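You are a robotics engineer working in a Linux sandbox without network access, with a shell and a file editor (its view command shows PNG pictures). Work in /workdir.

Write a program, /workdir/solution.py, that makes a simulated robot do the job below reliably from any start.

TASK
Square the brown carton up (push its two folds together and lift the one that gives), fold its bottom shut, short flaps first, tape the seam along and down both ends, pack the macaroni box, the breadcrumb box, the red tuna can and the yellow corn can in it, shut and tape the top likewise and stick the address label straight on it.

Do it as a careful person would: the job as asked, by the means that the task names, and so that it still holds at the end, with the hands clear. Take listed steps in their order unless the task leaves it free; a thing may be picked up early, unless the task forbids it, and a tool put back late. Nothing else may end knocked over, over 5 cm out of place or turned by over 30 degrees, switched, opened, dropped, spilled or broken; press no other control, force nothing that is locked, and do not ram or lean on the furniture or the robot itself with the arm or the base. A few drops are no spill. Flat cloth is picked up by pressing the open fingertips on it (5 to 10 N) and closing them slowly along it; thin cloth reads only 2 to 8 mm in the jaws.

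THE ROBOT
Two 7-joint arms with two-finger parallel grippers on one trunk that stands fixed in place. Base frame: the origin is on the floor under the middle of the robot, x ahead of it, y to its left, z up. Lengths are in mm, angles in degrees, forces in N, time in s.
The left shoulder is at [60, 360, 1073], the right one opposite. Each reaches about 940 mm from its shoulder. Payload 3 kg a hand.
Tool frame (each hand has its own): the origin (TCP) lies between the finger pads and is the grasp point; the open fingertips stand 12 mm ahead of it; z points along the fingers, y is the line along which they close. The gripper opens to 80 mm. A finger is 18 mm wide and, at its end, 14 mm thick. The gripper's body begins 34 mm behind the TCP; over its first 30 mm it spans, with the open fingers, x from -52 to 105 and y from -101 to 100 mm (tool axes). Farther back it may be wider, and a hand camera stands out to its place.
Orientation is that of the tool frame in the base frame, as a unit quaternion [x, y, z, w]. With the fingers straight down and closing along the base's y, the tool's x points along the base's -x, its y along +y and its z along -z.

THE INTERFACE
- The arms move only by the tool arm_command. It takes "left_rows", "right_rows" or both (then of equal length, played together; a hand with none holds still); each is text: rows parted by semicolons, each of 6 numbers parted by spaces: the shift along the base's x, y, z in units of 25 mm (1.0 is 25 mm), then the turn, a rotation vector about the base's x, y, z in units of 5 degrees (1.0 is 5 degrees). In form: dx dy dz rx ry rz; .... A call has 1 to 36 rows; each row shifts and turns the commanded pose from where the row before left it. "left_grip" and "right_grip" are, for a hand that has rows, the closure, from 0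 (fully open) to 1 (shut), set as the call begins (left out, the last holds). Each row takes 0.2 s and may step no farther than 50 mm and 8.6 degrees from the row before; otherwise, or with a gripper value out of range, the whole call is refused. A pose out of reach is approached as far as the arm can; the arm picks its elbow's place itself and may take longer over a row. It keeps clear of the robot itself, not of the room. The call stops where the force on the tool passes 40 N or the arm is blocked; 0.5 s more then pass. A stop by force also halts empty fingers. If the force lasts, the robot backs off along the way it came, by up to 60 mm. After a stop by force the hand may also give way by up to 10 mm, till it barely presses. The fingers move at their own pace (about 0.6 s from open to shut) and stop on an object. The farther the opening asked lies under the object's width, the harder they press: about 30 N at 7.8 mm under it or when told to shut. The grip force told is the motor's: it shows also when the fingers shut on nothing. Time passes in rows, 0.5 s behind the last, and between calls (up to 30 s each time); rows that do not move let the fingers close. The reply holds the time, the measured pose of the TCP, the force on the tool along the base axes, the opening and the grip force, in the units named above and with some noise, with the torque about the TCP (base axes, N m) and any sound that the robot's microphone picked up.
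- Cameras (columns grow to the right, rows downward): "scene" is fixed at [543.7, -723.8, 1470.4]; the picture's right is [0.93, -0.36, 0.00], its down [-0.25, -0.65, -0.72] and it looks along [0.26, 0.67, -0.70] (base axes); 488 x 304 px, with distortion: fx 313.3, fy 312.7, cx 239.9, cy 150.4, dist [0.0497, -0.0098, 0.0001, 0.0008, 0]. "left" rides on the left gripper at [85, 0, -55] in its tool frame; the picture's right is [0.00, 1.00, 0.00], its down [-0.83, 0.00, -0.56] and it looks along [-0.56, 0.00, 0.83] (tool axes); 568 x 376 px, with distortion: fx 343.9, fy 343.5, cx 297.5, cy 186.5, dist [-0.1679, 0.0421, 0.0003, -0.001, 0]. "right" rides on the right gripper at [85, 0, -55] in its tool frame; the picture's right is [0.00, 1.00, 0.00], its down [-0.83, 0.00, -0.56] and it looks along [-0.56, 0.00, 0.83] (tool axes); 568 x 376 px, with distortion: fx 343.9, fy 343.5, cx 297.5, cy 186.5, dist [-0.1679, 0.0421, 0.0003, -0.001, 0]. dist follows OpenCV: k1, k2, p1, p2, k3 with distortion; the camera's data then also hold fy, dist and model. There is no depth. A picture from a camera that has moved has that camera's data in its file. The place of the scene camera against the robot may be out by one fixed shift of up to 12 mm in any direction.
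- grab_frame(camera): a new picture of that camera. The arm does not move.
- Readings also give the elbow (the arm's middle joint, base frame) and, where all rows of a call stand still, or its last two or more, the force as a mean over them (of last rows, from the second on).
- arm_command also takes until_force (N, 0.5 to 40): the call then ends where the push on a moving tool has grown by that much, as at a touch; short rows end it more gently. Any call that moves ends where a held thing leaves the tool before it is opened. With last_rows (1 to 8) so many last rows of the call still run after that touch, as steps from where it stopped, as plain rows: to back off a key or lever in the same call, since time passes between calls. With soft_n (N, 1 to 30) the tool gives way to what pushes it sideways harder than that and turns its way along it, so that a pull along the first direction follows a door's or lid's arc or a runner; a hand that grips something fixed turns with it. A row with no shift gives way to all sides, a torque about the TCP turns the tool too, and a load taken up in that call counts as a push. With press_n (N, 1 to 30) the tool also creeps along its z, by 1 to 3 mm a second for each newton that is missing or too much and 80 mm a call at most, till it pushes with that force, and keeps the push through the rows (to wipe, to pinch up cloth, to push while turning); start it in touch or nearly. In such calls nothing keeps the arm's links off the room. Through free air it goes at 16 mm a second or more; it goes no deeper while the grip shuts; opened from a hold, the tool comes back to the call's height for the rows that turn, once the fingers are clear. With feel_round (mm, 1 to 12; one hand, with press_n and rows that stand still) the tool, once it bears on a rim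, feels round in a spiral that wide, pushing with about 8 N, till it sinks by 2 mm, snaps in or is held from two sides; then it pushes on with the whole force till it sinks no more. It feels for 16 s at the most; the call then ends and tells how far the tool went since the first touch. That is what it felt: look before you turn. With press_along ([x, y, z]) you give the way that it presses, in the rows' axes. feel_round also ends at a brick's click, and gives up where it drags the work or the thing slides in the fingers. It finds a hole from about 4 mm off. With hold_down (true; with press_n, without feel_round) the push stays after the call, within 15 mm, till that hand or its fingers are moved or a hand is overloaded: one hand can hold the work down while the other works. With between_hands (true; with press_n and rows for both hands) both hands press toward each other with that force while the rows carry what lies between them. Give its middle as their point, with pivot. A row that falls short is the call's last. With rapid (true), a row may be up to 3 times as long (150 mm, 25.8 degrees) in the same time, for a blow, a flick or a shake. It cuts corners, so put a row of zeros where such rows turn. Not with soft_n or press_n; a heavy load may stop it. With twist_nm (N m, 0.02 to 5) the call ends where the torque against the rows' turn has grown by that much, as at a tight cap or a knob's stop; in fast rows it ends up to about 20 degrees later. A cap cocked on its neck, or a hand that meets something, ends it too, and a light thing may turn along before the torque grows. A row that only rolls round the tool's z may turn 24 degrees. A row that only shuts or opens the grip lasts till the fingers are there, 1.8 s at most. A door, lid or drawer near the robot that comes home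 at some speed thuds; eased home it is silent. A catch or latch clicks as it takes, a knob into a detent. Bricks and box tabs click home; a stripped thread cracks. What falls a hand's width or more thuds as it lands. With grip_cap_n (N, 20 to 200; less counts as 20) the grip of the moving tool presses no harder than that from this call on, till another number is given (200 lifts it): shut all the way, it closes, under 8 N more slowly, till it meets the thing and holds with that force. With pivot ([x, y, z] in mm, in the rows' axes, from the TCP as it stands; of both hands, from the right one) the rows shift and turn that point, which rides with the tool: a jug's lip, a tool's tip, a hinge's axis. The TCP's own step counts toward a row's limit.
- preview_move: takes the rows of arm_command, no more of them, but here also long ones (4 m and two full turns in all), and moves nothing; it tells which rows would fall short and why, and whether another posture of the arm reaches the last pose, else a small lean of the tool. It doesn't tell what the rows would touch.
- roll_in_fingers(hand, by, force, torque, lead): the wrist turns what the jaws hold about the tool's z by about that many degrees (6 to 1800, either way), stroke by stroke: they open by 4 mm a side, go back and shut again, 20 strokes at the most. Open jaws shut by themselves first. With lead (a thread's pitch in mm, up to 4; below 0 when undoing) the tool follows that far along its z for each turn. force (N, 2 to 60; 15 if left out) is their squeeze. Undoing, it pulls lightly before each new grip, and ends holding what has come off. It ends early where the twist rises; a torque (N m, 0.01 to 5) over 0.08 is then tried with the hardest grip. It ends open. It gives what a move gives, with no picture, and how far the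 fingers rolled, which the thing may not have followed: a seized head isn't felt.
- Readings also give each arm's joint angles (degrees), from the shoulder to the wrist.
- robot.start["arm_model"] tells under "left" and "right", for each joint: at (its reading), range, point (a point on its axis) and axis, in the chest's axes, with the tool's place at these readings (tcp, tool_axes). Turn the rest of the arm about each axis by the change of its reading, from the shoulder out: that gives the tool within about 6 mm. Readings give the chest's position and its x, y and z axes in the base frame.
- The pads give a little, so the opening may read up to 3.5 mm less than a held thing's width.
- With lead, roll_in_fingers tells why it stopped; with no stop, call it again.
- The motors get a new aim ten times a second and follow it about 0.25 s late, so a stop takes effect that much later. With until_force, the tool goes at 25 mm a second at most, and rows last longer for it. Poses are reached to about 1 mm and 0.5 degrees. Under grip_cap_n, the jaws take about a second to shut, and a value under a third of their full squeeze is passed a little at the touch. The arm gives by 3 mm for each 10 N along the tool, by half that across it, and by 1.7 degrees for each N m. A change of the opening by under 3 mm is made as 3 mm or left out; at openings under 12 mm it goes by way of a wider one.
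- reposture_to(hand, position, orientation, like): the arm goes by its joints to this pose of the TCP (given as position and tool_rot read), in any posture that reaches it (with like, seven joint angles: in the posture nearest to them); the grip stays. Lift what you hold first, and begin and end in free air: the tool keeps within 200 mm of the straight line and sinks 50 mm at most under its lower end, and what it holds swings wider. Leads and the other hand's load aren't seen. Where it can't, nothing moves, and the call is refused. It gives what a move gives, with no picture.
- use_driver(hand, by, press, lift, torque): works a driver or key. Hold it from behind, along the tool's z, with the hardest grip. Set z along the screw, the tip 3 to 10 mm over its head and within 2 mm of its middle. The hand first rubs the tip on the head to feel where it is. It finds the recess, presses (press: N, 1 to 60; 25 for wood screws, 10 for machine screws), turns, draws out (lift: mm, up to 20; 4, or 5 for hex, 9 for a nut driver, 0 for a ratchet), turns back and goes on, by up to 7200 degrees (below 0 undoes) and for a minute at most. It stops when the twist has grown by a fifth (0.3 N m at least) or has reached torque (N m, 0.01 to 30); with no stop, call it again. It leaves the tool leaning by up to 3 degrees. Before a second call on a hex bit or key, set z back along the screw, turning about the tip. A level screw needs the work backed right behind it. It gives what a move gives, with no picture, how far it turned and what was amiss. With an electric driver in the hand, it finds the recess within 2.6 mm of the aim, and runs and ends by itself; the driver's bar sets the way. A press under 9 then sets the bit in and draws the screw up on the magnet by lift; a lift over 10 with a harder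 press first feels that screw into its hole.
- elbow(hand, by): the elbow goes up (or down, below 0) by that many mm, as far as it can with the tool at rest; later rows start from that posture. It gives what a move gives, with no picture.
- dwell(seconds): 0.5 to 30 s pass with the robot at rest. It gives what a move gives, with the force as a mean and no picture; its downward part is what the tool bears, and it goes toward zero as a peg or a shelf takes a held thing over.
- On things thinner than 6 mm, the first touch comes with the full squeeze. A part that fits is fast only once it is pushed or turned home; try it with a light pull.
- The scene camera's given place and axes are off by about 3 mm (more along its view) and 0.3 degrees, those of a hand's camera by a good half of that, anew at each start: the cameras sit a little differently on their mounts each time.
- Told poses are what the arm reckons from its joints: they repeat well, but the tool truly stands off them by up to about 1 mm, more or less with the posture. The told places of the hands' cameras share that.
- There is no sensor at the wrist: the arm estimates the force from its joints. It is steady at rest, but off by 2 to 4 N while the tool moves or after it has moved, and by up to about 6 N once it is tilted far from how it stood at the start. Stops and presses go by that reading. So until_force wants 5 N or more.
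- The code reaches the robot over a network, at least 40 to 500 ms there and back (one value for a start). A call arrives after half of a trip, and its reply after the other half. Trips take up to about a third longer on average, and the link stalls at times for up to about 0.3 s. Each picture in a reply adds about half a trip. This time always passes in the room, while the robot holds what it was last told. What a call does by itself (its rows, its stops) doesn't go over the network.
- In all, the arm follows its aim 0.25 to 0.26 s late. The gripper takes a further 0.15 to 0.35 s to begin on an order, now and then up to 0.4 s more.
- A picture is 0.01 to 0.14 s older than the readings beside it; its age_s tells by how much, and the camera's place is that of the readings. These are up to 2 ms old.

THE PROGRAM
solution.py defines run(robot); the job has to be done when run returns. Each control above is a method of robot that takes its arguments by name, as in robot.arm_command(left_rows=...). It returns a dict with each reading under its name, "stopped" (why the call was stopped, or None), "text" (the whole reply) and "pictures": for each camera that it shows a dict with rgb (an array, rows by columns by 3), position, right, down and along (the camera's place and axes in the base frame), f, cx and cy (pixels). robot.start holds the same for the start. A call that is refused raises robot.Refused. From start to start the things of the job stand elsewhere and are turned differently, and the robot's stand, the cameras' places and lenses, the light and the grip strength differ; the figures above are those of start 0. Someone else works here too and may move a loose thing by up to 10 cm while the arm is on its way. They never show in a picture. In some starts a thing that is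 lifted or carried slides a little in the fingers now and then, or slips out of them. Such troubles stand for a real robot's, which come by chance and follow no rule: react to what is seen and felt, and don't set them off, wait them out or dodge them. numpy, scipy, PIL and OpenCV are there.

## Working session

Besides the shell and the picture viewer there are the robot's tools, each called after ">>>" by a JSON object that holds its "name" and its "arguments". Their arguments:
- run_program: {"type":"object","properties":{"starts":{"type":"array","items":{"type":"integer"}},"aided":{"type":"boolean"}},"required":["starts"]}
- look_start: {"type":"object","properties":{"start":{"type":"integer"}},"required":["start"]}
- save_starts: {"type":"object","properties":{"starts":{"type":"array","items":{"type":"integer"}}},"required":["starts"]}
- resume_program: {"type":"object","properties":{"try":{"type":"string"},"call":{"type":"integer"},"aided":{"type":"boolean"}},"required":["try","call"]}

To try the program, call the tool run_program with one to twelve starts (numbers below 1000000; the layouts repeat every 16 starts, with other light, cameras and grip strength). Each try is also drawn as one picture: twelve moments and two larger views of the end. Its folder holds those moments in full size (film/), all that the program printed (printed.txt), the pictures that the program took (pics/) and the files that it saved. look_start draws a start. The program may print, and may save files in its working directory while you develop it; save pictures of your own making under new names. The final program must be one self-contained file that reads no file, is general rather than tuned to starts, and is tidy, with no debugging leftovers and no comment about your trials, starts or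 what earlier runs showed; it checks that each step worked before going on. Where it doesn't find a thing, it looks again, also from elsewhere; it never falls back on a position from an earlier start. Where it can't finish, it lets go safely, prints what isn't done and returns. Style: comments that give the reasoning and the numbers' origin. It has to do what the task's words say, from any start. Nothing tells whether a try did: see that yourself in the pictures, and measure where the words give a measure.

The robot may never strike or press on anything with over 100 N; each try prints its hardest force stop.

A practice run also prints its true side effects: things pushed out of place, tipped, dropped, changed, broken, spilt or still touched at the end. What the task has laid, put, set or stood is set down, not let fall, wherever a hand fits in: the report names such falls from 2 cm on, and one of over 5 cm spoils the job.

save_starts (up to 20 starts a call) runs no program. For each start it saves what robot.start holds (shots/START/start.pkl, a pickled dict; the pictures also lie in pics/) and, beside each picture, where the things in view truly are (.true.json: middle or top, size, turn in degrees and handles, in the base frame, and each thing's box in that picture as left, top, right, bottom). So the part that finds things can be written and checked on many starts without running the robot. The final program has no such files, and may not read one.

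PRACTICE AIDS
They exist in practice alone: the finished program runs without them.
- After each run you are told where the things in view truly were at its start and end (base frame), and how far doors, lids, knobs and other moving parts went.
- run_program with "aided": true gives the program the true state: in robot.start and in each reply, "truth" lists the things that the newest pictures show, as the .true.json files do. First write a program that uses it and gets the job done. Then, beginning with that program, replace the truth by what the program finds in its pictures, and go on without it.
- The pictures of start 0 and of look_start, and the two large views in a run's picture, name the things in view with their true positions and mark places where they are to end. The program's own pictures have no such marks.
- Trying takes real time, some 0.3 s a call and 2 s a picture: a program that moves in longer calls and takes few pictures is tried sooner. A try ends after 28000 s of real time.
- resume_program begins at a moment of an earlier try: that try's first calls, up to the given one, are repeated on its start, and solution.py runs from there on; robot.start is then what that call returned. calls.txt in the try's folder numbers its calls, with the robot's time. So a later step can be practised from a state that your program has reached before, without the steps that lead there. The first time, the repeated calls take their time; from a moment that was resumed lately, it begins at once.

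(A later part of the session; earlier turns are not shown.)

```bash
cd /workdir && sed -n 620,920p src/j_job.py; cat src/z_main.py
```

```text
            # Seen square-on, the two ends show best where they are.
            self.check_carton(90, 90, [R], sides=(90, 75, 45))
            holding = hands.aim[L]
            self.carry_gun(self.gun_to_carton)
            hands.move(L, holding)          # any stop on the way has ended its push
            self.gun = None
            with suppress(Stopped, Slipped):
                self.run_gun()
            try:
                self.carry_gun(self.gun_to_home)
            except Trouble as trouble:
                if R in hands.holds:
                    raise
                print('The tape gun fell and was not put back: %s.' % trouble)
            hands.move(L, shifted(hands.aim[L], 85 * Z), from_side(self.carton, L, -10, 130, 85, 22), step=20)
            with suppress(NotSeen):
                views = self.check_carton(90, 90)
                self.travel_alone(R, self.carton.tip((LENGTH / 2 + 55, 0, 45), 0, 20))
                views.append(self.look(R))
                hands.travel({R: self.view(R, self.carton.point(-LENGTH / 2, 0, -20), 0, 55, 250)}, self.safe_height())
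                if shows_tape(views + [self.look(R)], self.carton):
                    return
            self.shut_again()
        raise Trouble('the tape would not go on')

    def carry_gun(self, way):
        """Carry the gun by way(), and take it up again from wherever it lies if it slips."""
        for _ in range(4):
            with suppress(Slipped):
                if R in self.hands.holds or self.take_gun():
                    return way()
            self.gun = None
        raise Trouble('could not keep hold of the tape gun')

    def take_gun(self):
        hands, height = self.hands, self.carton.origin[2] - TABLE
        carton = Block(self.carton.moved(0, 0, -height), (LENGTH + 8, WIDTH + 8, height))

        def hover(gun):
            if not self.fits(R, on_handle(gun), 60, ['gun', 'tape roll'], also=[carton]):
                raise Trouble('the tape gun lies out of reach')
            return on_handle(gun, 100, 0)

        self.gun = self.close_in(R, see_gun, self.gun or self.from_above(see_gun, which=[R]), hover)
        self.gun_home = self.gun_home or self.gun
        hands.move(R, on_handle(self.gun, 40), gap=60)
        if hands.take_hold(R, on_handle(self.gun), 22, back=on_handle(self.gun_home)):
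            hands.move(R, on_handle(self.gun, 35), step=12)
            return True
        hands.move(R, hands.aim[R], on_handle(self.gun, 150), gap=60)
        return False

    def beside_carton(self, gun):
        """The gun lifted, and moved left to the end of the free table. It is carried flat and low wherever it
        can be: it is heavy, and a high fall may leave it lying so that it can't be taken again."""
        boxes = [self.things[name].outline()[:, 1].min() for name in BOXES if name in self.things]
        free = min([self.carton.origin[1] - WIDTH / 2] + boxes) - max(gun.point(x, 0, 0)[1] for x in (0, 236))
        return shifted(on_handle(gun, 35), max(0, free - 120) * Y)      # the hand spans 101 mm to that side

    def gun_to_carton(self):
        self.hands.move(R, self.beside_carton(self.gun), step=25)
        self.hands.travel({R: self.roller(160, 45, 80)}, self.safe_height())

    def gun_to_home(self):
        self.hands.travel({R: self.beside_carton(self.gun_home)}, self.safe_height())
        self.hands.put(R, on_handle(self.gun_home), TABLE, 60)
        self.gun = self.gun_home
        self.hands.shift(R, 150 * Z)

    def roller(self, x, up, tilt, twist=0):
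        """The hand's pose for the gun's roller, which is 236 mm ahead of the handle's middle and 34 mm to its
        side. The handle is tilted up from the level toward the robot; the hand is twisted on by itself."""
        gun = self.carton.rot @ turn(Y, tilt - 90) @ leaning(90, 90)
        return (self.carton.point(x, 0, up) - gun @ vec(GUN_GRIP - 236, -34, 0),
                gun @ turn(Z, twist) @ turn(Y, GUN_LEAN))

    def run_gun(self):
        """Run the gun's roller (12 mm in radius) up the far end, along the seam and down the near end. The
        strip breaks off half way down a wall, 52 mm from the rim, so it begins and ends just short of that."""
        hands, carton = self.hands, self.carton

        def roll(*stages, **options):
            hands.move(R, *(self.roller(*stage) for stage in stages), **options)

        roll((140, -42, 86), step=30)
        # The tape needs 3.5 N to stick, at which the handle pries weak jaws open. They bear more the farther
        # they are pried, so the hand keeps twisting all the way up the wall.
        hands.heard = ''
        roll((125, -42, 86), (118, -42, 86), (118, -42, 86, 9), step=5, swing=3)
        # They would not push the roller over the far corner either, so it passes high and comes down behind it.
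        roll((118, 3, 86, 12), (117, 14, 86, 9), (116, 23, 86, 4), (105, 23, 86), (100, 14, 85), (70, 12, 80),
             step=6, swing=3)
        if 'rip' not in hands.heard:
            return roll((75, 40, 80), (160, 60, 80))
        # The tape now holds the far end, and the left hand makes way for the gun.
        hands.move(L, from_side(carton, L, -70, 0, 30, 40, yaw=40), from_side(carton, L, -50, 60, 30, 22),
                   from_side(carton, L, -10, 55, 20, 22), gap=80)
        hands.move(L, from_side(carton, L, -10, 55, -8, 22), step=6)
        roll((-20, 11, 70), (-104, 10, 45), step=12)
        # Round the near corner the roller keeps its distance, or it would stay on top. Then the handle is
        # laid nearly level, so that the wall pushes along it and pries less.
        roll(*((-111 - 21 * sind(a), 1 + 10 * cosd(a), 45 - a / 10) for a in (20, 45, 70, 90)),
             (-131, -7, 35), (-119, -11, 28), (-119, -15, 10), (-119, -45, 10), step=6, swing=4)
        # Drawn away, the tape tears off. The handle rises again, or the wrist would come too near the shoulder.
        roll((-135, -45, 35), (-160, -45, 55), (-205, -35, 65), (-205, 100, 70), step=20)

    def stand_upright(self):
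        half = vec(LENGTH / 2 + CARD, WIDTH / 2 + CARD, (UPENDED_RIM + CARD - TABLE) / 2)
        between = self.work.moved(-25, 0, 0)
        self.quarter_turn(self.carton.moved(0, 0, TABLE - UPENDED_RIM), half, (-30, 60), -55, between)
        self.quarter_turn(between, half[::-1], (-3, 42), -90, self.work)
        self.carton = self.work.moved(0, 0, UPRIGHT_RIM - TABLE)

    # Packing

    def open_top(self):
        self.check_carton(0, 0)
        self.spread_long_flaps(85)

    def place_open_carton(self, goal):
        """Bring the open carton to the goal, unless it is seen there already."""
        self.drag_carton(goal, -45, 0)
        self.things.update(open_carton(self.carton))

    def packing_grasp(self, name, thing, rim, spare=0):
        """A grasp that holds the thing the way that it has to be held inside the carton, or None."""
        hand, lean, depth, along, aside = HOLDS[name]
        cameras = range(0, 360, 15) if thing.cylinder else (thing.yaw, thing.yaw + 180)
        carton = open_carton(rim).values()
        for roll in (0,) if spare else (0, -4, 4, -8, 8):
            for camera in sorted(cameras, key=lambda camera: abs(wrapped(camera + 90 * SIDE[hand]))):
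                grasp = camera, lean, roll, depth, along
                if self.fits(hand, thing.grasp(*grasp), thing.size[1] + 16 + spare, [name, 'flat'], aside, carton):
                    return grasp

    def take(self, name):
        """Take a thing for packing. Where it can't be held that way it is moved to a better place first,
        and if it has got close to the carton, the carton makes way for that."""
        hand, aside = HOLDS[name][0], HOLDS[name][-1]
        for _ in range(3):
            if self.pick(hand, name, lambda: self.packing_grasp(name, self.things[name], self.carton), aside):
                return
            home, spots = self.carton, self.good_spots(name)
            if 0 < SIDE[hand] * (self.things[name].origin[1] - home.origin[1]) < 200:
                aside_places = (home.moved(0, -SIDE[hand] * by, 0) for by in (120, 90, 60, 30))
                self.place_open_carton(next((place for place in aside_places if self.clearance(
                    open_carton(place)['carton'].outline(), open_carton(place)) > 10), home))
            self.shift_goods(hand, name, spots)
            self.place_open_carton(home)
        raise Trouble('found no way to take the ' + name)

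    def pack(self, name, y, lay, colour, height, least):
        """Take a thing, bring it in at this y and lay it down. It counts as packed when at least so many
        square mm of its colour show inside, at the height of its top."""
        hands, (hand, lean) = self.hands, HOLDS[name][:2]

        def at(x, up, roll=0):
            """By the fingertips' x and height in the carton, and their roll toward its far end."""
            return self.carton.tip((x, y, up), -90 * SIDE[hand], lean, SIDE[hand] * roll)

        for _ in range(3):
            self.place_open_carton(self.carton)
            self.take(name)
            with suppress(Slipped):
                # The hand's body is only 18 mm shorter than the carton, so it goes in rolled, one end after
                # the other, each well clear of its flap's edge.
                hands.travel({hand: at(14, 125, 12)}, self.safe_height())
                hands.move(hand, at(14, 70, 12), step=20)
                if hands.meets(hand, at(14, 45, 12), at(3, 35, 12), at(3, 5, 12), at(0, -10, 0)):
                    hands.move(hand, at(14, 125, 12), step=15)
                    self.let_go()
                    continue
                lay(at)
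            up = hands.aim[hand][0][2] - at(0, 0)[0][2]
            if up < 125:
                hands.move(hand, at(0, max(up, -10)), at(0, 130), step=15)
            self.travel_alone(hand, self.view(hand, self.carton.point(0, 0, -60), 90 * SIDE[hand], 0, 300))
            if area_inside(self.look(hand), self.carton, colour, height) > least:
                del self.things[name]
                return
            self.things[name] = self.from_above(see_goods, name)
        raise Trouble('the %s did not get into the carton' % name)

    def pack_macaroni(self):
        """The hand only reaches the carton's middle, and its camera needs it to lean. Rolled, it stands
        the box on an edge farther along, so that it comes to lie on the inner flap; the opening fingers
        then push it to the far end."""
        hands = self.hands

        def lay(at):
            hands.meets(R, at(12, -40, 12), at(23, -56, 22), force=12)
            hands.grip(R, 80)
            hands.move(R, at(20, -45, 18), at(0, -40, 0), step=8)
            hands.move(R, at(-10, -48, -8), gap=0, step=4)
            hands.meets(R, at(-10, -66, -8), at(0, -68, 0), force=12)
            hands.grip(R, 80)
            hands.grip(R, 60)

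        self.pack(MACARONI, 30, lay, 'blue', 44, 1500)

    def pack_breadcrumbs(self):
        def lay(at):
            self.hands.meets(R, at(-3, -77), force=12)
            self.hands.grip(R, 62)

        self.pack(BREADCRUMBS, 30, lay, 'orange', 34, 800)

    def pack_can(self, name, y, least):
        """The cans go on the breadcrumb box; lower down, the hand could not set them side by side. Each
        lid shows as 2400 square mm of grey."""
        top = SIZES[BREADCRUMBS][2] + SIZES[name][2]

        def lay(at):
            self.hands.meets(L, at(-3, top - WALL - 12), force=12)
            self.hands.grip(L, 68)

        self.pack(name, y - 5 * sind(HOLDS[name][1]), lay, 'grey', top, least)

    def pack_tuna(self):
        self.pack_can(TUNA, -27, 1200)

    def pack_corn(self):
        self.pack_can(CORN, 37, 3400)

    def shut_top(self):
        """The goods now weigh the carton down, so one hand can crease the short flaps in turn."""
        hands = self.hands
        self.check_carton(-45, 0)

        def push(end, angle, off=CARD):
            out, up = on_flap(angle, 60, off)
            roll = np.interp(angle, [0, 45], [-10, 0]) if end > 0 else 0      # adds to the reach
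            return self.carton.tip((end * (LENGTH / 2 + out + 14), -5, up - CARD), 90, 35, roll, edge=-1)

        self.travel_alone(R, shifted(push(1, 0, 12), 40 * Z), gap=0)
        for end in (1, -1):
            hands.move(R, shifted(push(end, 0, 12), 40 * Z), push(end, 0, 12))
            hands.move(R, *(push(end, angle) for angle in range(0, 111, 5)), step=10)
            hands.wait(15)
            hands.move(R, *(push(end, angle, 10) for angle in range(100, 30, -12)), shifted(push(end, 30, 10), 45 * Z))
        self.check_carton(-45, 75)
        self.shut_long_flaps(-57)

    # The label

    def stick_label(self):
        """Lay the label along the seam on the left half of the top, and measure how it lies."""
        for _ in range(3):
            self.lay_label(self.carton.moved(0, 35, CARD))
            views = self.check_carton(90, 90)
            with suppress(NotSeen):
                label = see_label(views, self.carton.moved(-LABEL[0] / 2, 35, 0))
                if np.linalg.norm(label.point(LABEL[0] / 2, 0, 0) - self.carton.origin) < 70:
                    askew = wrapped(label.yaw - self.carton.yaw, 180)
                    if abs(askew) > 5:
                        raise Trouble('it lies %.0f degrees askew' % askew)
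                    return
        raise Trouble('the label did not come off its feeder')

    def lay_label(self, top):
        """Pinch the label's free end, peel it off, and lay it down with its middle on top."""
        hands = self.hands

        def pinch(frame, x, up):
            """The jaws one over the other, pointing 42 degrees down: the body then clears the table."""
            return frame.tip((x, 0, up), 90, 0, -48)

        def swung(angle, radius):
            """Round the label's far edge, which touches first and stays put."""
            return pinch(top, LABEL[0] / 2 - radius * cosd(angle), radius * sind(angle))

        def dab(x, up, out=0):
            return from_side(top, R, x, out, up, 38)

        hands.travel({R: self.park(R)}, self.safe_height())
        self.label = self.close_in(L, see_label, self.label,
                                   lambda label: self.view(L, label.point(50, 0, 0), label.yaw, 38, 200))
        hands.travel({L: pinch(self.label, -20, 10)}, UPRIGHT_RIM + 100, gaps={L: 40})
        hands.move(L, pinch(self.label, 15, 2), step=10)
        # The pinch tilts the stiff free end into line with the fingers, so the hand rises as they shut.
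        hands.grip(L, 18)
        hands.move(L, pinch(self.label, 19, 20), step=4)
        hands.grip(L, 0)
        hands.move(L, pinch(self.label, -5, 42), step=6)
        hands.move(L, pinch(self.label, -85, 100), step=10)
        hands.travel({L: swung(52, 115)}, UPRIGHT_RIM + 130)
        hands.move(L, swung(52, 104), swung(40, 103.5), swung(25, 102.5), swung(11, 99), step=5)
        # The right fingertips press the far end on, so that the label stays when the left ones slide off it.
        # 24 mm off its middle, the hands' bodies pass each other.
        hands.travel({R: dab(42, 25, 24)}, UPRIGHT_RIM + 120, gaps={R: 0})
        hands.move(R, dab(42, -5, 24), step=6)
        hands.grip(L, 12)
        hands.move(L, backed(hands.aim[L], 30), step=3)
        hands.move(L, backed(hands.aim[L], 90))
        hands.travel({L: self.park(L)}, UPRIGHT_RIM + 120)
        for last, x in ((42, 0), (0, -40)):
            hands.move(R, dab(last, 40), dab(x, 40))
            hands.move(R, dab(x, -5), step=8)
        hands.move(R, dab(-40, 40))
def run(robot):
    job = Job(robot)
    steps = job.steps()
    for done, (name, step) in enumerate(steps):
        try:
            step()
        except (Trouble, robot.Refused) as trouble:
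            job.let_go()
            print('Could not %s: %s.' % (name, trouble))
            print('Not done: %s.' % '; '.join(name for name, _ in steps[done:]))
            return
    print('The carton is packed, taped and labelled.')
```

```bash
cd /workdir && cat src/a_base.py src/b_model.py
```

```text
from contextlib import suppress
from itertools import chain, islice, product

import cv2
import numpy as np
from scipy.spatial.transform import Rotation

X, Y, Z = np.eye(3)
L, R = 'left', 'right'
SIDE = {L: 1, R: -1}
CAMERA = np.array([85, 0, -55.0])       # in the tool's axes
SHOULDER = {h: np.array([60, 360 * SIDE[h], 1073.0]) for h in (L, R)}


def vec(*a):
    return np.array(a, float)


def unit(v):
    v = np.asarray(v, float)
    return v / np.linalg.norm(v)


def sind(a):
    return np.sin(np.radians(a))


def cosd(a):
    return np.cos(np.radians(a))


def heading(a):
    """The level unit vector at a degrees from the base's x."""
    return vec(cosd(a), sind(a), 0)


def azimuth(v):
    return np.degrees(np.arctan2(v[1], v[0]))


def wrapped(a, period=360):
    return (a + period / 2) % period - period / 2


def turn(axis, degrees):
    return Rotation.from_rotvec(unit(axis) * np.radians(degrees)).as_matrix()


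def turn_between(a, b):
    """The rotation vector, in degrees, that takes orientation a to b."""
    return np.degrees(Rotation.from_matrix(b @ a.T).as_rotvec())


def leaning(camera, lean=0, roll=0):
    """The tool pointing down, with its camera on the side of this azimuth.

    lean swings the fingers toward the camera's side, which raises the camera; roll then turns the tool
    about that level direction, which raises one finger over the other.
    """
    x = heading(camera)
    y = np.cross(-Z, x)
    return turn(x, roll) @ turn(y, lean) @ np.column_stack([x, y, -Z])


def backed(pose, by):
    """The pose drawn back along the fingers."""
    return pose[0] - by * pose[1][:, 2], pose[1]


def shifted(pose, by):
    return pose[0] + by, pose[1]


class Frame:
    """Upright axes at some place."""

    def __init__(self, origin, yaw=0.0):
        self.origin, self.yaw, self.rot = np.array(origin, float), yaw, turn(Z, yaw)

    def point(self, x, y, z):
        return self.origin + self.rot @ vec(x, y, z)

    def moved(self, x, y, z, yaw=0):
        return Frame(self.point(x, y, z), self.yaw + yaw)

    def tip(self, point, camera, lean=0, roll=0, edge=0):
        """The pose with the fingertips at this point: their middle, or their edge toward (1) or away
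        from (-1) the camera. They stand 12 mm ahead of the TCP and are 18 mm wide."""
        rot = leaning(self.yaw + camera, lean, roll)
        return self.point(*point) - 12 * rot[:, 2] - 9 * edge * rot[:, 0], rot


class Trouble(Exception):
    """A step could not be done."""


class Stopped(Trouble):
    """The robot ended a move early."""


class Slipped(Trouble):
    """A thing has left the fingers."""


class Arm:
    """Kinematics of one arm, from the model that the robot gives."""

    def __init__(self, start, hand):
        model = start['arm_model'][hand]
        chest = np.array(start['chest position'])
        self.at = np.array(model['at'], float)
        self.low, self.high = (np.array(model['range'], float) + [4, -4]).T
        self.low[3] = max(self.low[3], 30)      # short of the stretched elbow
        self.points = np.array(model['point']) + chest
        self.axes = np.array([unit(a) for a in model['axis']])
        self.tcp = np.array(model['tcp']) + chest
        self.rot = Rotation.from_matrix(np.array(model['tool_axes']).T).as_matrix()

    def forward(self, q):
        steps = Rotation.from_rotvec(self.axes * np.radians(q - self.at)[:, None]).as_matrix()
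        rot, shift, points, axes = np.eye(3), np.zeros(3), [], []
        for point, axis, step in zip(self.points, self.axes, steps):
            points.append(rot @ point + shift)
            axes.append(rot @ axis)
            shift = shift + rot @ (point - step @ point)
            rot = rot @ step
        return rot @ self.tcp + shift, rot @ self.rot, np.array(points), np.array(axes)

    def solve(self, p, rot, q):
        """Joint angles for a pose, searched from q, and how far (mm) they miss it."""
        q = np.clip(np.array(q, float), self.low, self.high)
        for _ in range(40):
            here, here_rot, points, axes = self.forward(q)
            error = np.r_[(p - here) / 300, np.radians(turn_between(here_rot, rot))]
            if np.linalg.norm(error) < 1e-3:
                break
            jacobian = np.vstack([np.cross(axes, here - points).T / 300, axes.T])
            free = np.ones(7)
            for _ in range(3):
                j = jacobian * free
                dq = np.degrees(j.T @ np.linalg.solve(j @ j.T + 1e-3 * np.eye(6), error))
                held = ((q <= self.low) & (dq < 0)) | ((q >= self.high) & (dq > 0))
                if not held.any():
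                    break
                free[held] = 0
            q = np.clip(q + dq * min(1, 20 / max(1e-9, abs(dq).max())), self.low, self.high)
        return q, 300 * np.linalg.norm(error)


class Hands:
    """The robot, commanded by absolute poses instead of rows."""

    def __init__(self, robot):
        self.robot = robot
        self.last = robot.start
        self.arms = {h: Arm(robot.start, h) for h in (L, R)}
        self.aim = {h: self.pose(h) for h in (L, R)}
        self.holds = {}             # by hand: the width of what it holds, and the pose that puts it back
        self.heard = ''

    def call(self, name, **arguments):
        reply = getattr(self.robot, name)(**arguments)
        if 'left_position' in reply:
            self.last = reply
        self.heard += ' '.join(line for line in reply['text'].split('\n') if line.startswith('heard'))
        return reply

    def pose(self, hand):
        rot = Rotation.from_quat(self.last[hand + '_tool_rot']).as_matrix()
        return np.array(self.last[hand + '_position'], float), rot

    def force(self, hand):
        return np.array(self.last[hand + '_contact_force'], float)

    def gap(self, hand):
        return self.last[hand + '_finger_gap']

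    def joints(self, hand):
        return np.array(self.last[hand + '_joint angles'], float)

    def follow(self, ways, step=45, swing=8, gaps=None, **options):
        """Play lists of poses, {hand: [(position, orientation), ...]}, together.

        step (mm) and swing (degrees) are the most per row of 0.2 s.
        """
        rows, ends = {h: [] for h in ways}, {h: [] for h in ways}
        at = {h: self.aim[h] for h in ways}
        for i in range(max(len(way) for way in ways.values())):
            legs = {}
            for h, way in ways.items():
                p, rot = way[min(i, len(way) - 1)]
                legs[h] = (p - at[h][0], turn_between(at[h][1], rot))
            n = max(max(np.linalg.norm(d) / step, np.linalg.norm(r) / swing) for d, r in legs.values())
            n = max(1, int(np.ceil(n - 1e-6)))
            for h, (d, r) in legs.items():
                for _ in range(n):
                    rows[h].append(' '.join('%.4f' % v for v in np.r_[d / n / 25, r / n / 5]))
                    at[h] = (at[h][0] + d / n, Rotation.from_rotvec(np.radians(r / n)).as_matrix() @ at[h][1])
                    ends[h].append(at[h])
        for h, gap in (gaps or {}).items():
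            options[h + '_grip'] = 1 - gap / 80
            self.holds.pop(h, None)
        count = len(next(iter(rows.values())))
        for first in range(0, count, 36):
            reply = self.call('arm_command', **{h + '_rows': '; '.join(rows[h][first:first + 36]) for h in ways},
                              **options)
            for h in ways:
                self.aim[h] = ends[h][min(first + 36, count) - 1]
            # 40 N, the most that the arm pushes with, bend it by less than this.
            short = any(np.linalg.norm(self.pose(h)[0] - self.aim[h][0]) > 25 or
                        np.linalg.norm(turn_between(self.pose(h)[1], self.aim[h][1])) > 10 for h in ways)
            empty = [h for h, (width, _) in self.holds.items() if self.gap(h) < width - 8]
            if reply['stopped'] or short or empty:
                self.settle((L, R) if reply['stopped'] else ways)       # a stop also ends the other hand's push
                if empty:
                    del self.holds[empty[0]]
                    raise Slipped('it slipped out of the fingers')
                raise Stopped(reply['stopped'] or 'a pose was out of reach')

    def settle(self, hands):
        """Count the next rows from where the hands are, so that small errors don't add up."""
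        for h in hands:
            self.aim[h] = self.pose(h)

    def move(self, hand, *poses, gap=None, **options):
        self.follow({hand: poses}, gaps=None if gap is None else {hand: gap}, **options)

    def shift(self, hand, by, **options):
        self.move(hand, shifted(self.aim[hand], by), **options)

    def meets(self, hand, *poses, force=10, **options):
        """Move slowly, and tell whether the hand met something on the way and stopped there."""
        try:
            self.move(hand, *poses, until_force=force, **options)
        except Stopped:
            return True
        return False

    def grip(self, hand, gap, **options):
        self.shift(hand, np.zeros(3), gap=gap, **options)
        return self.gap(hand)

    def take_hold(self, hand, pose, width, back=None):
        """Go the last bit to a grasp and shut the fingers. Tell whether they hold a thing this wide. If the
        job has to be given up, the thing is put down at the pose back, or else where it was taken."""
        if self.meets(hand, pose) or not -5 < self.grip(hand, 0) - width < width / 5:
            return False
        self.holds[hand] = width, back or pose
        return True

    def put(self, hand, pose, over, gap):
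        """Carry what the hand holds to this pose, lower it until it stands, and open the fingers."""
        self.travel({hand: shifted(pose, 25 * Z)}, over)
        self.meets(hand, pose, force=7)
        self.grip(hand, gap)

    def wait(self, seconds):
        self.call('dwell', seconds=seconds)

    def travel(self, goals, over, gaps=None):
        """Take hands through free air to poses: up to the height over, across, and down.

        The last joint can't go all round, so the tool's turn about the vertical is counted out in full
        instead of being taken the shortest way.
        """
        spans = {}
        for h, (p, rot) in goals.items():
            here, here_rot = self.aim[h]
            spans[h] = (self.unwound(h, here, here_rot, 180 + SIDE[h] * self.joints(h)[6]),
                        self.unwound(h, p, rot, 180 - SIDE[h] * 45))
        count = 1 + int(max(np.linalg.norm(b - a) for a, b in spans.values()) / 8)
        ways = {}
        for h, (a, b) in spans.items():
            first, last = (self.raised(h, pose, over) for pose in (self.aim[h], goals[h]))
            ways[h] = []
            for t in np.linspace(0, 1, count + 1):
                *swing, camera = a + t * (b - a)
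                rot = Rotation.from_rotvec(np.radians([*swing, 0])).as_matrix() @ leaning(camera)
                ways[h].append((first + t * (last - first), rot))
            ways[h].append(goals[h])
        self.follow(ways, step=48, swing=8.4, gaps=gaps)
        self.settle(goals)

    def raised(self, hand, pose, height):
        """The place at this height over a pose, drawn in toward the shoulder where the arm is too short."""
        p, rot = pose
        if p[2] >= height:
            return p
        places = [vec(p[0], p[1], height) - by * heading(azimuth(p - SHOULDER[hand])) for by in range(0, 100, 15)]
        return next((place for place in places if self.reaches(hand, (place, rot))), places[0])

    def unwound(self, hand, p, rot, near):
        """The fingers' swing from straight down (about x and y) and the camera's azimuth, the latter
        within half a turn of near, which is counted from the direction in which the arm reaches."""
        axis = np.cross(-Z, rot[:, 2])
        sine = np.linalg.norm(axis)
        swing = axis / max(sine, 1e-9) * np.arctan2(sine, -rot[2, 2])
        camera = azimuth(Rotation.from_rotvec(-swing).apply(rot[:, 0]))
        near += azimuth(p - SHOULDER[hand])
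        return vec(*np.degrees(swing[:2]), near + wrapped(camera - near))

    def posture(self, hand, pose):
        """Joint angles for a pose with the elbow up, and how far they miss it."""
        p, rot = pose
        reach = azimuth(p - SHOULDER[hand])
        last = SIDE[hand] * (self.unwound(hand, p, rot, 180 - SIDE[hand] * 45)[2] - reach - 180)
        return self.arms[hand].solve(p, rot, vec(-SIDE[hand] * reach, 50, 0, 80, 0, 50, last))

    def reaches(self, hand, pose):
        return self.posture(hand, pose)[1] < 1

    def unwind(self, hand):
        """With the upper arm upright, joints 1 and 3 can wind up against each other until one of them
        meets its end. This undoes that; the hand has to be high in free air."""
        if abs(self.joints(hand)[2]) > 35:
            p, rot = self.aim[hand]
            self.call('reposture_to', hand=hand, position=p.tolist(),
                      orientation=Rotation.from_matrix(rot).as_quat().tolist(),
                      like=self.posture(hand, (p, rot))[0].tolist())
            self.settle([hand])
# Sizes in mm, measured on the things themselves.
TABLE = 750.0                   # the table top's height
LENGTH, WIDTH, FLAP = 220, 150, 75      # the carton's inside, and the length of its flaps
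CARD = 3.4                      # the card's thickness
WALL = 101                      # from hinge to hinge; the short flaps' hinges lie a card's thickness lower
UPENDED_RIM = TABLE + 177       # the long flaps' hinges while the carton stands on its open top flaps
UPRIGHT_RIM = TABLE + 104.5     # and while it stands on its taped bottom
LABEL = (114, 76)
FEEDER_TOP = TABLE + 75
GUN_AXIS = TABLE + 29           # the middle of the tape gun's handle as it lies

MACARONI, BREADCRUMBS, TUNA, CORN = 'macaroni box', 'breadcrumb box', 'tuna can', 'corn can'
BOXES, CANS = (BREADCRUMBS, MACARONI), (TUNA, CORN)
SIZES = {MACARONI: (110, 54, 40), BREADCRUMBS: (90, 50, 34), TUNA: (55, 55, 38), CORN: (55, 55, 42)}
COLOURS = {MACARONI: 'blue', BREADCRUMBS: 'orange', TUNA: 'red', CORN: 'yellow'}


def on_flap(angle, radius, off=CARD):
    """The point on a flap's outer face, as (outward, up) from its hinge; angle is 0 upright, 90 shut."""
    return off * cosd(angle) - radius * sind(angle), off * sind(angle) + radius * cosd(angle)


class Block(Frame):
    """An upright box or cylinder, with its axes at the middle of its foot."""

    def __init__(self, frame, size, cylinder=False):
        super().__init__(frame.origin, frame.yaw)
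        self.size, self.cylinder = size, cylinder

    def at(self, frame):
        return Block(frame, self.size, self.cylinder)

    def turned_from(self, other):
        return 0 if self.cylinder else wrapped(self.yaw - other.yaw, 180)

    def outline(self):
        """Points round its foot and its top."""
        length, width, height = self.size
        if self.cylinder:
            ring = [heading(a) * width / 2 for a in range(0, 360, 10)]
        else:
            ring = [vec(*p, 0) * (length, width, 0) for t in np.linspace(-0.5, 0.5, 6)
                    for p in ((t, -0.5), (t, 0.5), (-0.5, t), (0.5, t))]
        return np.vstack([ring, ring + height * Z]) @ self.rot.T + self.origin

    def distance(self, points):
        """Roughly how far the nearest of these points lies outside it."""
        x, y, z = ((points - self.origin) @ self.rot).T
        length, width, height = self.size
        aside = np.hypot(x, y) - width / 2 if self.cylinder else np.maximum(abs(x) - length / 2, abs(y) - width / 2)
        return np.maximum(aside, abs(z - height / 2) - height / 2).min()

    def grasp(self, camera, lean, roll, depth, along=0):
        """The pose with the fingertips this far below its top, and this far from its middle toward the
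        camera's side. What bears is the pads' last 10 mm, whose middle is 7 mm ahead of the TCP."""
        rot = leaning(camera, lean, roll)
        return self.origin + (self.size[2] - depth + 5) * Z + along * heading(camera) - 7 * rot[:, 2], rot


def open_carton(rim):
    """The upright carton as Blocks, with its long flaps spread by 50 degrees."""
    flaps = {'flaps at %d' % up: Block(rim.moved(0, 0, up - 8), (LENGTH, WIDTH + 2.4 * up, 20)) for up in (15, 30, 45)}
    return {'carton': Block(rim.moved(0, 0, -WALL - CARD), (LENGTH + 10, WIDTH + 8, WALL + FLAP)), **flaps}


def hand_parts(gap):
    """The hand as boxes: ranges of the tool's x and y, and of the distance behind the fingertips."""
    fingers = [((-9, 9), sorted((s * gap / 2, s * (gap / 2 + thick))), d)
               for s in (-1, 1) for thick, d in ((14, (0, 18)), (24, (25, 46)))]
    body, camera, bracket, wrist = (((-24, 24), (-101, 101), (46, 105)), ((64, 106), (-21, 21), (46, 88)),
                                    ((-52, 31), (-18, 18), (62, 102)), ((-44, 44), (-44, 44), (115, 200)))
    return fingers + [body, camera, bracket, wrist]


def hand_points(pose, gap):
    """Points through the whole hand, less than 25 mm apart."""
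    grids = [np.meshgrid(*(np.linspace(a, b, 2 + int((b - a) / 25)) for a, b in part)) for part in hand_parts(gap)]
    x, y, d = np.hstack([np.reshape(grid, (3, -1)) for grid in grids])
    return np.column_stack([x, y, 12 - d]) @ pose[1].T + pose[0]
```

```bash
cd /workdir && cat src/c_sight.py src/d_find.py
```

```text
class View:
    """One picture: its camera, and which of its pixels have which colour."""

    def __init__(self, picture, tint, hands):
        """tint is the table's tones in this camera; hands are the (pose, gap) of those that may hide things."""
        self.position = np.array(picture['position'])
        self.axes = np.array([picture[axis] for axis in ('right', 'down', 'along')])
        self.matrix = np.array([[picture['f'], 0, picture['cx']], [0, picture['fy'], picture['cy']], [0, 0, 1]])
        self.dist = np.array(picture['dist'], float)
        self.rgb = picture['rgb'].astype(np.float32)
        self.open = np.ones(self.rgb.shape[:2], np.uint8)
        for (p, rot), gap in hands:
            for (x0, x1), (y0, y1), (d0, d1) in hand_parts(gap):
                part = box((x0 - 2, x1 + 2), (y0 - 3, y1 + 3), (6 - d1, 13 - d0)) @ rot.T + p
                if self.ideal(part)[1].min() > 20:
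                    cv2.fillConvexPoly(self.open, cv2.convexHull(self.project(part).astype(np.int32)), 0)

        # Against white, the table has red and blue of -0.14 and -0.09; card has 0.24 and -0.30, the floor
        # 0.09 and -0.10, tape 0.4 and -0.6. The limits lie between such neighbours.
        red, blue, light = self.tones(picture)
        dazzling = (self.rgb.max(2) > 245) & (np.hypot(red, blue) < 0.12)       # clipped, so without any tint
        red, blue = red - tint[0] - 0.14, blue - tint[1] - 0.09
        self.warmth = red - blue
        table = (red < -0.07) & (blue < 0.02) & (blue > -0.3)
        brown = (red > 0.12) & (blue < -0.2)
        self.masks = {'table': table, 'not table': ~table, 'brown': brown,
                      'metal': ~table & ~(brown & (red < 0.33) & (blue > -0.42)),
                      'blue': blue > 0.12, 'orange': (red > 0.33) & (blue < -0.75),
                      'red': (red > 0.4) & (blue > -0.3), 'yellow': (red > 0) & (red < 0.3) & (blue < -0.6),
                      'grey': (abs(self.warmth) < 0.25) & (light > tint[2] - 1),
                      'white': dazzling | (abs(red) < 0.07) & (abs(blue) < 0.12) & (light > tint[2] - 0.5)}
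        for colour in ('blue', 'orange', 'white'):      # closed over the print on them
            self.masks[colour] = cv2.morphologyEx(np.uint8(self.masks[colour]), cv2.MORPH_CLOSE, np.ones((5, 5)))

    @staticmethod
    def tones(picture):
        """Logarithms of red over green and of blue over green, which shade leaves alone, and of green."""
        r, g, b = np.log(cv2.GaussianBlur(picture['rgb'].astype(np.float32), (0, 0), 0.8) + 4).transpose(2, 0, 1)
        return r - g, b - g, g

    @staticmethod
    def tint(picture):
        """The table's tones: it is the least red of all that isn't blue."""
        red, blue, light = View.tones(picture)
        table = (blue < 0.12) & (blue - red < 0.25) & (light > np.median(light) - 0.7)
        table &= red < np.percentile(red[table], 8) + 0.05
        return [np.median(tone[table]) for tone in (red, blue, light)]

    def ideal(self, points):
        """Places in a picture without distortion, in focal lengths, and depths."""
        local = (points - self.position) @ self.axes.T
        return local[..., :2] / np.maximum(local[..., 2:], 1), local[..., 2]

    def project(self, points):
        x, y = np.moveaxis(self.ideal(points)[0], -1, 0)
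        k1, k2, p1, p2, k3 = self.dist
        r2 = np.minimum(x * x + y * y, 1.5)         # the lens's formula only holds up to the picture's corners
        gain = 1 + r2 * (k1 + r2 * (k2 + r2 * k3)) + 2 * (p1 * y + p2 * x) * (r2 < 1.5)
        bent = np.stack([x * gain + p2 * r2, y * gain + p1 * r2], -1)
        return np.clip(bent * self.matrix.diagonal()[:2] + self.matrix[:2, 2], -9999, 9999)

    def rays(self, pixels):
        ideal = cv2.undistortPoints(np.array([pixels], float), self.matrix, self.dist).reshape(-1, 2)
        return np.column_stack([ideal, np.ones(len(ideal))]) @ self.axes

    def on_level(self, pixel, z):
        ray = self.rays([pixel])[0]
        return self.position + ray * (z - self.position[2]) / min(ray[2], -0.01)

    @staticmethod
    def sample(image, pixels):
        """The image's values at a table of pixels; 0 outside it."""
        return cv2.remap(np.float32(image), np.float32(pixels), None, cv2.INTER_LINEAR)

    def finger(self, pose, side, gap):
        """Where an open finger's dark pad seems to meet its light back, and where its tip seems to end: y
        and z on the face that it turns to the camera, as if the fingers stood 80 mm apart."""
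        def patch(ys, zs):
            points = np.stack(np.broadcast_arrays(9, side * (ys[:, None] + gap / 2 - 40), zs), -1)
            return np.log(self.sample(self.rgb, self.project(points @ pose[1].T + pose[0])) + 10)

        ys, zs = np.arange(43, 57, 0.1), np.arange(3, 16, 0.1)
        light = patch(ys, np.arange(-1, 4, 0.3)).mean((1, 2))
        y = ys[3 + np.argmax(light[6:] - light[:-6])]
        colours = patch(y + np.arange(-6, 4, 0.3), zs)
        return y, zs[3 + np.argmax(np.median(np.linalg.norm(colours[:, 6:] - colours[:, :-6], axis=2), 0))]

    def spots(self, colour, z):
        """Where patches of a colour lie, if they are at this height; the largest first."""
        mask = cv2.morphologyEx(np.uint8(self.masks[colour]) & self.open, cv2.MORPH_OPEN, np.ones((2, 2)))
        _, _, stats, middles = cv2.connectedComponentsWithStats(mask)
        return [self.on_level(middles[i], z) for i in 1 + np.argsort(-stats[1:, 4]) if stats[i, 4] > 15]

    def silhouette(self, parts):
        """Points about 5 px apart on the outline of convex parts, as weights of the parts' corners, and
        the outline's outward normals there."""
        corners = np.vstack(parts)
        ideal, pick = np.float32(self.ideal(corners)[0] * self.matrix[0, 0]), np.eye(len(corners))
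        weights, steps, first = [], [], 0
        covered = np.zeros(self.open.shape, np.uint8)
        for part in parts:
            hull = first + cv2.convexHull(ideal[first:first + len(part)], returnPoints=False)[:, 0]
            ring = []
            for a, b in zip(hull, np.roll(hull, -1)):
                count = 1 + int(min(np.linalg.norm(ideal[b] - ideal[a]) / 5, 150))
                edge = [pick[a] + (pick[b] - pick[a]) * (i + 0.5) / count for i in range(count)]
                ring += [pick[a], *edge]
                weights += edge
                steps += [(pick[b] - pick[a]) / 100] * count
            cv2.fillPoly(covered, [np.int32(self.project(ring @ corners).round())], 1)
            first += len(part)
        weights = np.array(weights)
        pixels = self.project(weights @ corners)
        normals = (self.project((weights + steps) @ corners) - pixels)[:, ::-1] * (1, -1)
        normals /= np.linalg.norm(normals, axis=1, keepdims=True) + 1e-9
        keep = (self.sample(covered, [pixels + 3 * normals])[0] < 0.5) & (self.sample(self.open, [pixels])[0] > 0.9)
        return weights[keep], pixels[keep], normals[keep]

    def edges(self, colours, pixels, normals, reach):
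        """For each point, how far along its normal the nearest end of one of these colours lies, whether
        there is one within reach, and whether the colour is there just inside the point."""
        offsets = np.arange(-reach - 3, reach + 4)
        lines = pixels[:, None] + offsets[:, None] * normals[:, None]
        profiles = np.array([self.sample(self.masks[colour], lines) for colour in colours])
        windows = np.lib.stride_tricks.sliding_window_view
        steps = (windows(profiles, 7, -1) @ vec(1, 1, 1, 0, -1, -1, -1) / 3).max(0)
        steps *= windows(self.sample(self.open, lines), 7, -1).min(-1)
        best = (steps - 0.25 * abs(offsets[3:-3]) / reach).argmax(1)
        # A mask ends early or late in a blurred edge; the true one lies half way between the colours.
        across = offsets[3 + best][:, None] + np.arange(-3, 3.1, 0.5)
        shades = self.sample(self.rgb, pixels[:, None] + across[..., None] * normals[:, None])
        contrast = shades[:, :1] - shades[:, -1:]
        inner = ((shades - shades[:, -1:]) * contrast).sum(-1) / ((contrast ** 2).sum(-1) + 1)
        edge = across[:, 0] + 0.5 * inner.clip(0, 1).sum(1) - 0.25
        within = pixels[:, None] - np.arange(2, 6)[:, None] * normals[:, None]
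        filled = np.max([self.sample(self.masks[colour], within) for colour in colours], (0, 2)) > 0.5
        return edge, steps[np.arange(len(best)), best] > 0.6, filled


def box(x, y, z):
    return np.array([(a, b, c) for a in x for b in y for c in z], float)


def disc(x, y, radius, z):
    return np.array([vec(x, y, c) + radius * heading(a) for a in range(0, 360, 15) for c in z])


class Fit:
    """A shape, moved about on its level until its outline lies on the edges of its colours.

    shape(*extras) gives convex parts in its own axes; extras are (expected value, spread).
    """

    def __init__(self, views, shape, colours, guess, extras=(), reaches=(24, 12, 6, 4)):
        self.views, self.shape, self.colours, self.z = views, shape, colours, guess.origin[2]
        expected, spreads = np.array([(guess.origin[0], 30), (guess.origin[1], 30), (guess.yaw, 20), *extras]).T
        self.values = expected
        for reach in reaches:
            matches = self.match(reach)
            for _ in range(3):
                # Gauss-Newton steps, in which far-off matches count for little.
                misses = self.misses(self.values, matches)
                slopes = np.array([self.misses(self.values + step, matches) - misses
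                                   for step in 0.1 * np.eye(len(expected))]) / 0.1
                weighted = slopes / (1 + (4 * misses / reach) ** 2)
                self.values = self.values - np.linalg.solve(weighted @ slopes.T + np.diag(spreads ** -2),
                                                            weighted @ misses + (self.values - expected) / spreads ** 2)
        self.match(2)
        self.frame, self.extras = self.place(self.values), self.values[3:]

    def place(self, values):
        return Frame((values[0], values[1], self.z), values[2])

    def parts(self, values):
        frame = self.place(values)
        return [part @ frame.rot.T + frame.origin for part in self.shape(*values[3:])]

    def match(self, reach):
        """Pair the outline with edges. Of the outline in view, the share edged has an edge near it, and
        the share filled has the colour inside it."""
        matches, counts = [], np.zeros(3)
        for view in self.views:
            weights, pixels, normals = view.silhouette(self.parts(self.values))
            if len(pixels):
                edge, found, filled = view.edges(self.colours, pixels, normals, reach)
                matches.append((view, weights[found], normals[found], (pixels + edge[:, None] * normals)[found]))
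                counts += len(found), found.sum(), filled.sum()
        self.points = counts[0]
        self.edged, self.filled = counts[1:] / max(counts[0], 30)
        return matches

    def misses(self, values, matches):
        corners = np.vstack(self.parts(values))
        return np.concatenate([[]] + [((view.project(weights @ corners) - goals) * normals).sum(1)
                                      for view, weights, normals, goals in matches])


class Eyes:
    """The hands' cameras. Each sits up to 4 mm off its told place, which its own fingers show."""

    def __init__(self):
        self.tints, self.fingers = {}, {L: [], R: []}

    def view(self, picture, camera, hands):
        hands = {h: (hands.pose(h), hands.gap(h)) for h in (L, R)}
        if camera not in self.tints:
            self.tints[camera] = View.tint(picture)
        view = View(picture, self.tints[camera], hands.values())
        if camera in hands:
            pose, gap = hands[camera]
            if gap > 78:
                self.fingers[camera].append([view.finger(pose, side, gap) for side in (1, -1)])
            (left, _), (right, _) = np.median(self.fingers[camera], 0)
            seen = vec(9, (left - right) / 2, np.median(np.array(self.fingers[camera])[..., 1]))
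            # With the camera in its told place, the pads end at y = 49.4 and z = 9.9.
            view.position += pose[1] @ (vec(9, 0, 9.9) - CAMERA - 2 * 49.4 / (left + right) * (seen - CAMERA))
        return view
class NotSeen(Trouble):
    """The pictures don't show a thing, or not in the state that was expected."""


def best_fit(what, views, shape, colours, guesses, extras=(), least=0.55):
    """The best Fit from these first guesses; one that leaves no doubt ends the search."""
    best = None
    for guess in guesses:
        fit = Fit(views, shape, colours, guess, extras)
        if fit.filled > 0.75 and fit.edged > (best.edged if best else least):
            best = fit
            if fit.edged > (1 + least) / 2:
                break
    if best is None:
        raise NotSeen('did not see ' + what)
    return best


def patches(views, colour, z, level, yaws, behind=0):
    """Guesses from the patches of a colour that would lie over the table at the height z. Where the
    colour is on a thing's side, its middle lies some way behind the patch."""
    for view in views:
        for spot in [spot for spot in view.spots(colour, z) if 450 < spot[0] < 1020 and abs(spot[1]) < 800][:6]:
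            x, y, _ = spot + behind * heading(azimuth(spot - view.position))
            yield from (Frame((x, y, level), yaw) for yaw in yaws)


def around(guess):
    """The guess, then places up to 100 mm from it."""
    return [guess] + [guess.moved(*by * heading(a), yaw) for by, yaw in ((40, 0), (40, 20), (40, -20), (85, 0))
                      for a in range(0, 360, 60)]


def see_table(views):
    """The x of the table's near edge and the y of its left edge."""
    xs, ys = np.arange(400, 950), np.arange(600, -500, -1)
    plan = np.stack(np.broadcast_arrays(xs[:, None], ys, TABLE), -1)

    def green(view):
        seen = view.sample(view.masks['table'] * view.open, view.project(plan)) > 0.5
        return cv2.morphologyEx(np.uint8(seen), cv2.MORPH_OPEN, np.ones((9, 9))) > 0

    # The camera that is farthest ahead sees least of the table's front, which has the same colour.
    near, left = (green(max(views, key=lambda view: view.position[axis])) for axis in (0, 1))
    if min(near.mean(), left.mean()) < 0.03:
        raise NotSeen('did not see the table')
    # Things hide parts of the edges, so the outer quarter of the readings counts.
    return np.percentile(xs[near.argmax(0)[near.any(0)]], 25), np.percentile(ys[left.argmax(1)[left.any(1)]], 75)


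def see_flat(views, guess=None):
    """The middle of the flat carton, y toward its left fold. Each layer has one long and one short wall."""
    wall, reach, fold = WALL / 2, WALL / 2 + FLAP, (LENGTH + WIDTH) / 2
    parts = [box((-reach, reach), (-32, fold - 3), (0, CARD)), box((-reach, reach), (3 - fold, 32), (8.5, 12)),
             box((CARD - reach, reach - CARD), (3 - fold, fold - 3), (3, 8)), box((-wall, wall), (-fold, fold), (3, 8))]
    guesses = chain([guess] if guess else [], patches(views, 'brown', TABLE + 10, TABLE, (0, -20, 20)),
                    around(guess) if guess else [])
    return best_fit('the flat carton', views, lambda: parts, ['brown'], guesses).frame


def see_goods(views, name, guess=None):
    length, width, height = SIZES[name]
    if name in CANS:
        part, colours, yaws, behind = disc(0, 0, width / 2, (0, height)), ['metal'], [0], 0.4 * width
    else:
        part = box((-length / 2, length / 2), (-width / 2, width / 2), (0, height))
        colours, yaws, behind = [COLOURS[name], 'not table'], [0, 90, 45, 135], 0     # glare can wash its colour out
    # It may be hidden in some of the pictures; then the others have to do, one by one.
    for some in [views] + [[view] for view in views if len(views) > 1]:
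        guesses = patches(some, COLOURS[name], TABLE + height / 2, TABLE, yaws, behind)
        if guess:
            guesses = chain([guess], (spot for spot in guesses if np.linalg.norm(spot.origin - guess.origin) < 160))
        with suppress(NotSeen):
            return Block(best_fit(name, some, lambda: [part], colours, guesses).frame, SIZES[name], name in CANS)
    raise NotSeen('did not see the ' + name)


def see_gun(views, guess=None):
    """The tape gun by its red handle and hub: the handle's middle, x toward the roll. The handle alone
    would fit either way round, so a gun that has been seen before is only looked for about that way."""
    def shape(hub):
        return [box((-58.6, 67.2), (-10.3, 10.3), (-18, 18)), disc(126, 26.4, hub, (27.5, 28.5))]

    yaws = guess.yaw + np.array([0, -30, 30]) if guess else range(0, 360, 30)
    guesses = chain([guess] if guess else [], patches(views, 'red', GUN_AXIS + 10, GUN_AXIS, yaws))
    return best_fit('the tape gun', views, shape, ['red'], guesses, [(36.5, 1)], least=0.7).frame


def see_label(views, guess=None):
    """The middle of the label's near end, x along it."""
    length, width = LABEL
    level = guess.origin[2] if guess else FEEDER_TOP
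    guesses = chain([guess] if guess else [],
                    (middle.moved(-length / 2, 0, 0) for middle in patches(views, 'white', level, level, (0, -25, 25))))
    return best_fit('the label', views, lambda: [box((-1, length), (-width / 2, width / 2), (0, 0.1))], ['white'],
                    guesses, least=0.7).frame


def see_tube(views, guess):
    """The squared carton on its side: the middle of its top, and its shear in degrees short of square."""
    def shape(shear):
        x, y = WALL / 2 + FLAP, LENGTH / 2
        parts = [box((-x, x), (2 - y, y - 2), (-WIDTH - 2 * CARD, 0)),
                 box((CARD - x, x - CARD), (-y - CARD, y + CARD), (2 - WIDTH - CARD, -2 - CARD))]
        return [part - np.outer(part[:, 2] + WIDTH / 2 + CARD, Y) * sind(shear) for part in parts]

    fit = best_fit('the squared carton', views, shape, ['brown'], around(guess), [(0, 10)])
    fit.frame.shear = fit.extras[0]
    return fit.frame


def see_carton(views, guess, long_flaps, short_flaps):
    """The standing carton, with its upper flaps at about these angles: the middle of its rim, x along the
    seam, and the right long flap's angle."""
    def flap(angle, half_width, hinge, outward, down):
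        section = [on_flap(angle, radius, off) for radius in (0, FLAP) for off in (-CARD / 2, CARD / 2)]
        return np.array([(hinge + CARD / 2 + out) * outward + side * half_width * np.cross(Z, outward) +
                         (up - CARD / 2 - down) * Z for out, up in section for side in (-1, 1)])

    def shape(left, right, far, near, shear):
        x, y = LENGTH / 2 + CARD - 1, WIDTH / 2 + CARD - 1      # the creases take the corners off
        parts = [box((-x, x), (-y, y), (TABLE - guess.origin[2], -CARD)),
                 flap(left, LENGTH / 2 - 3, WIDTH / 2, Y, 0), flap(right, LENGTH / 2 - 3, WIDTH / 2, -Y, 0),
                 flap(far, WIDTH / 2 - 3, LENGTH / 2, X, CARD), flap(near, WIDTH / 2 - 3, LENGTH / 2, -X, CARD)]
        return [part + np.outer(part[:, 1], X) * sind(shear) for part in parts]

    extras = [(long_flaps, 10)] * 2 + [(short_flaps, 10)] * 2 + [(0, 2)]
    fit = best_fit('the carton as it should stand', views, shape, ['brown'], around(guess), extras)
    # The outline doesn't show how far a flap is pushed in, only how far it stands out.
    if abs(np.minimum(fit.extras[:2], 90) - long_flaps).max() > 22:
        raise NotSeen('the long flaps stand at %.0f and %.0f degrees' % tuple(fit.extras[:2]))
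    fit.frame.right_flap = fit.extras[1]
    return fit.frame


def shows_tape(views, carton):
    """Whether tape lies all along the seam and down both ends. It is warmer in tone than the card on
    either side of it by 0.3 or more, except where it glares, so the best view of each place counts."""
    end = LENGTH / 2 + CARD
    places = [(x, 0, Z) for x in range(-100, 101, 25)] + [(s * end, z, s * X) for s in (-1, 1) for z in (-12, -25, -35)]

    def contrast(view, x, z, normal):
        points = np.array([[carton.point(x, side * y, z) for y in (4, 8, 12, 36, 42, 48) for side in (-1, 1)]])
        pixels = view.project(points)
        if unit(view.position - points[0, 0]) @ carton.rot @ normal < 0.2 or view.sample(view.open, pixels).min() < 0.9:
            return 0
        warmth = view.sample(view.warmth, pixels)[0]
        return np.median(warmth[:6]) - np.median(warmth[6:])

    return all(max(contrast(view, *place) for view in views) > 0.15 for place in places)


def area_inside(view, carton, colour, height):
    """How many square mm of a colour show inside the open carton, this far over its floor."""
    xs, ys = np.arange(-LENGTH / 2, LENGTH / 2), np.arange(-WIDTH / 2, WIDTH / 2)
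    plan = np.stack(np.broadcast_arrays(xs[:, None], ys, height - WALL), -1) @ carton.rot.T + carton.origin
    seen = view.sample(view.masks[colour] * view.open, view.project(plan)) > 0.5
    return cv2.morphologyEx(np.uint8(seen), cv2.MORPH_OPEN, np.ones((7, 7))).sum()      # without specks and print
```

```bash
cd /workdir && cat dev/b dev/p.py dev/k1.py; ls dev; ls; cat dev/dbg.py 2>/dev/null | head -120
```

```text
#!/usr/bin/env python3
"""b exp.py [run mark]: build solution.py from src/*.py (not z_main) + hooks + experiment"""
import sys,glob,pickle
s=''.join(open(f).read()+'\n\n' for f in sorted(glob.glob('/workdir/src/[a-y]*.py')))+open('/workdir/dev/hooks.py').read()+open('/workdir/dev/stubs.py').read()
if len(sys.argv)>2:
    d=glob.glob("/workdir/runs/%03d_start%s"%(int(sys.argv[2].split("_")[0]),(sys.argv[2].split("_")+["*"])[1]))[0]; ck=open(d+'/ck_%s.pkl'%sys.argv[3],'rb').read()
    s+='\n_CK=%r\n_MARK=%r\n'%(ck,sys.argv[3])
    for l in open(d+'/log.txt'):
        if l.startswith('MARK '+sys.argv[3]+' '): print(d.split('/')[-1],l.strip())
else: s+='\n_CK=None\n_MARK=None\n'
s+=open('/workdir/dev/'+sys.argv[1]).read()
compile(s,'solution.py','exec'); open('/workdir/solution.py','w').write(s)
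def run(robot): play(robot)
def run(robot): play(robot,6)
b
cam.py
dry.py
dry2.py
e1.py
e10.py
e2.py
e3.py
e4.py
e5.py
e6.py
e7.py
e8.py
e9.py
f1.py
f2.py
f3.py
f4.py
f5.py
f6.py
f7.py
f8.py
g1.py
g2.py
g3.py
g4.py
g5.py
g6.py
g7.py
g8.py
h1.py
h2.py
h3.py
h4.py
h5.py
h6.py
h7.py
hooks.py
i1.py
i2.py
i3.py
i4.py
i5.py
i6.py
i7.py
i8.py
i9.py
j1.py
j2.py
j3.py
j4.py
j5.py
j6.py
k1.py
k2.py
kin.py
last
lay.py
lib0.py
lib1.py
mont.py
p.py
pf.py
rep.py
s
stubs.py
sum
tab.py
vis.py
dev
pics
runs
shots
solution.py
src
start0
```

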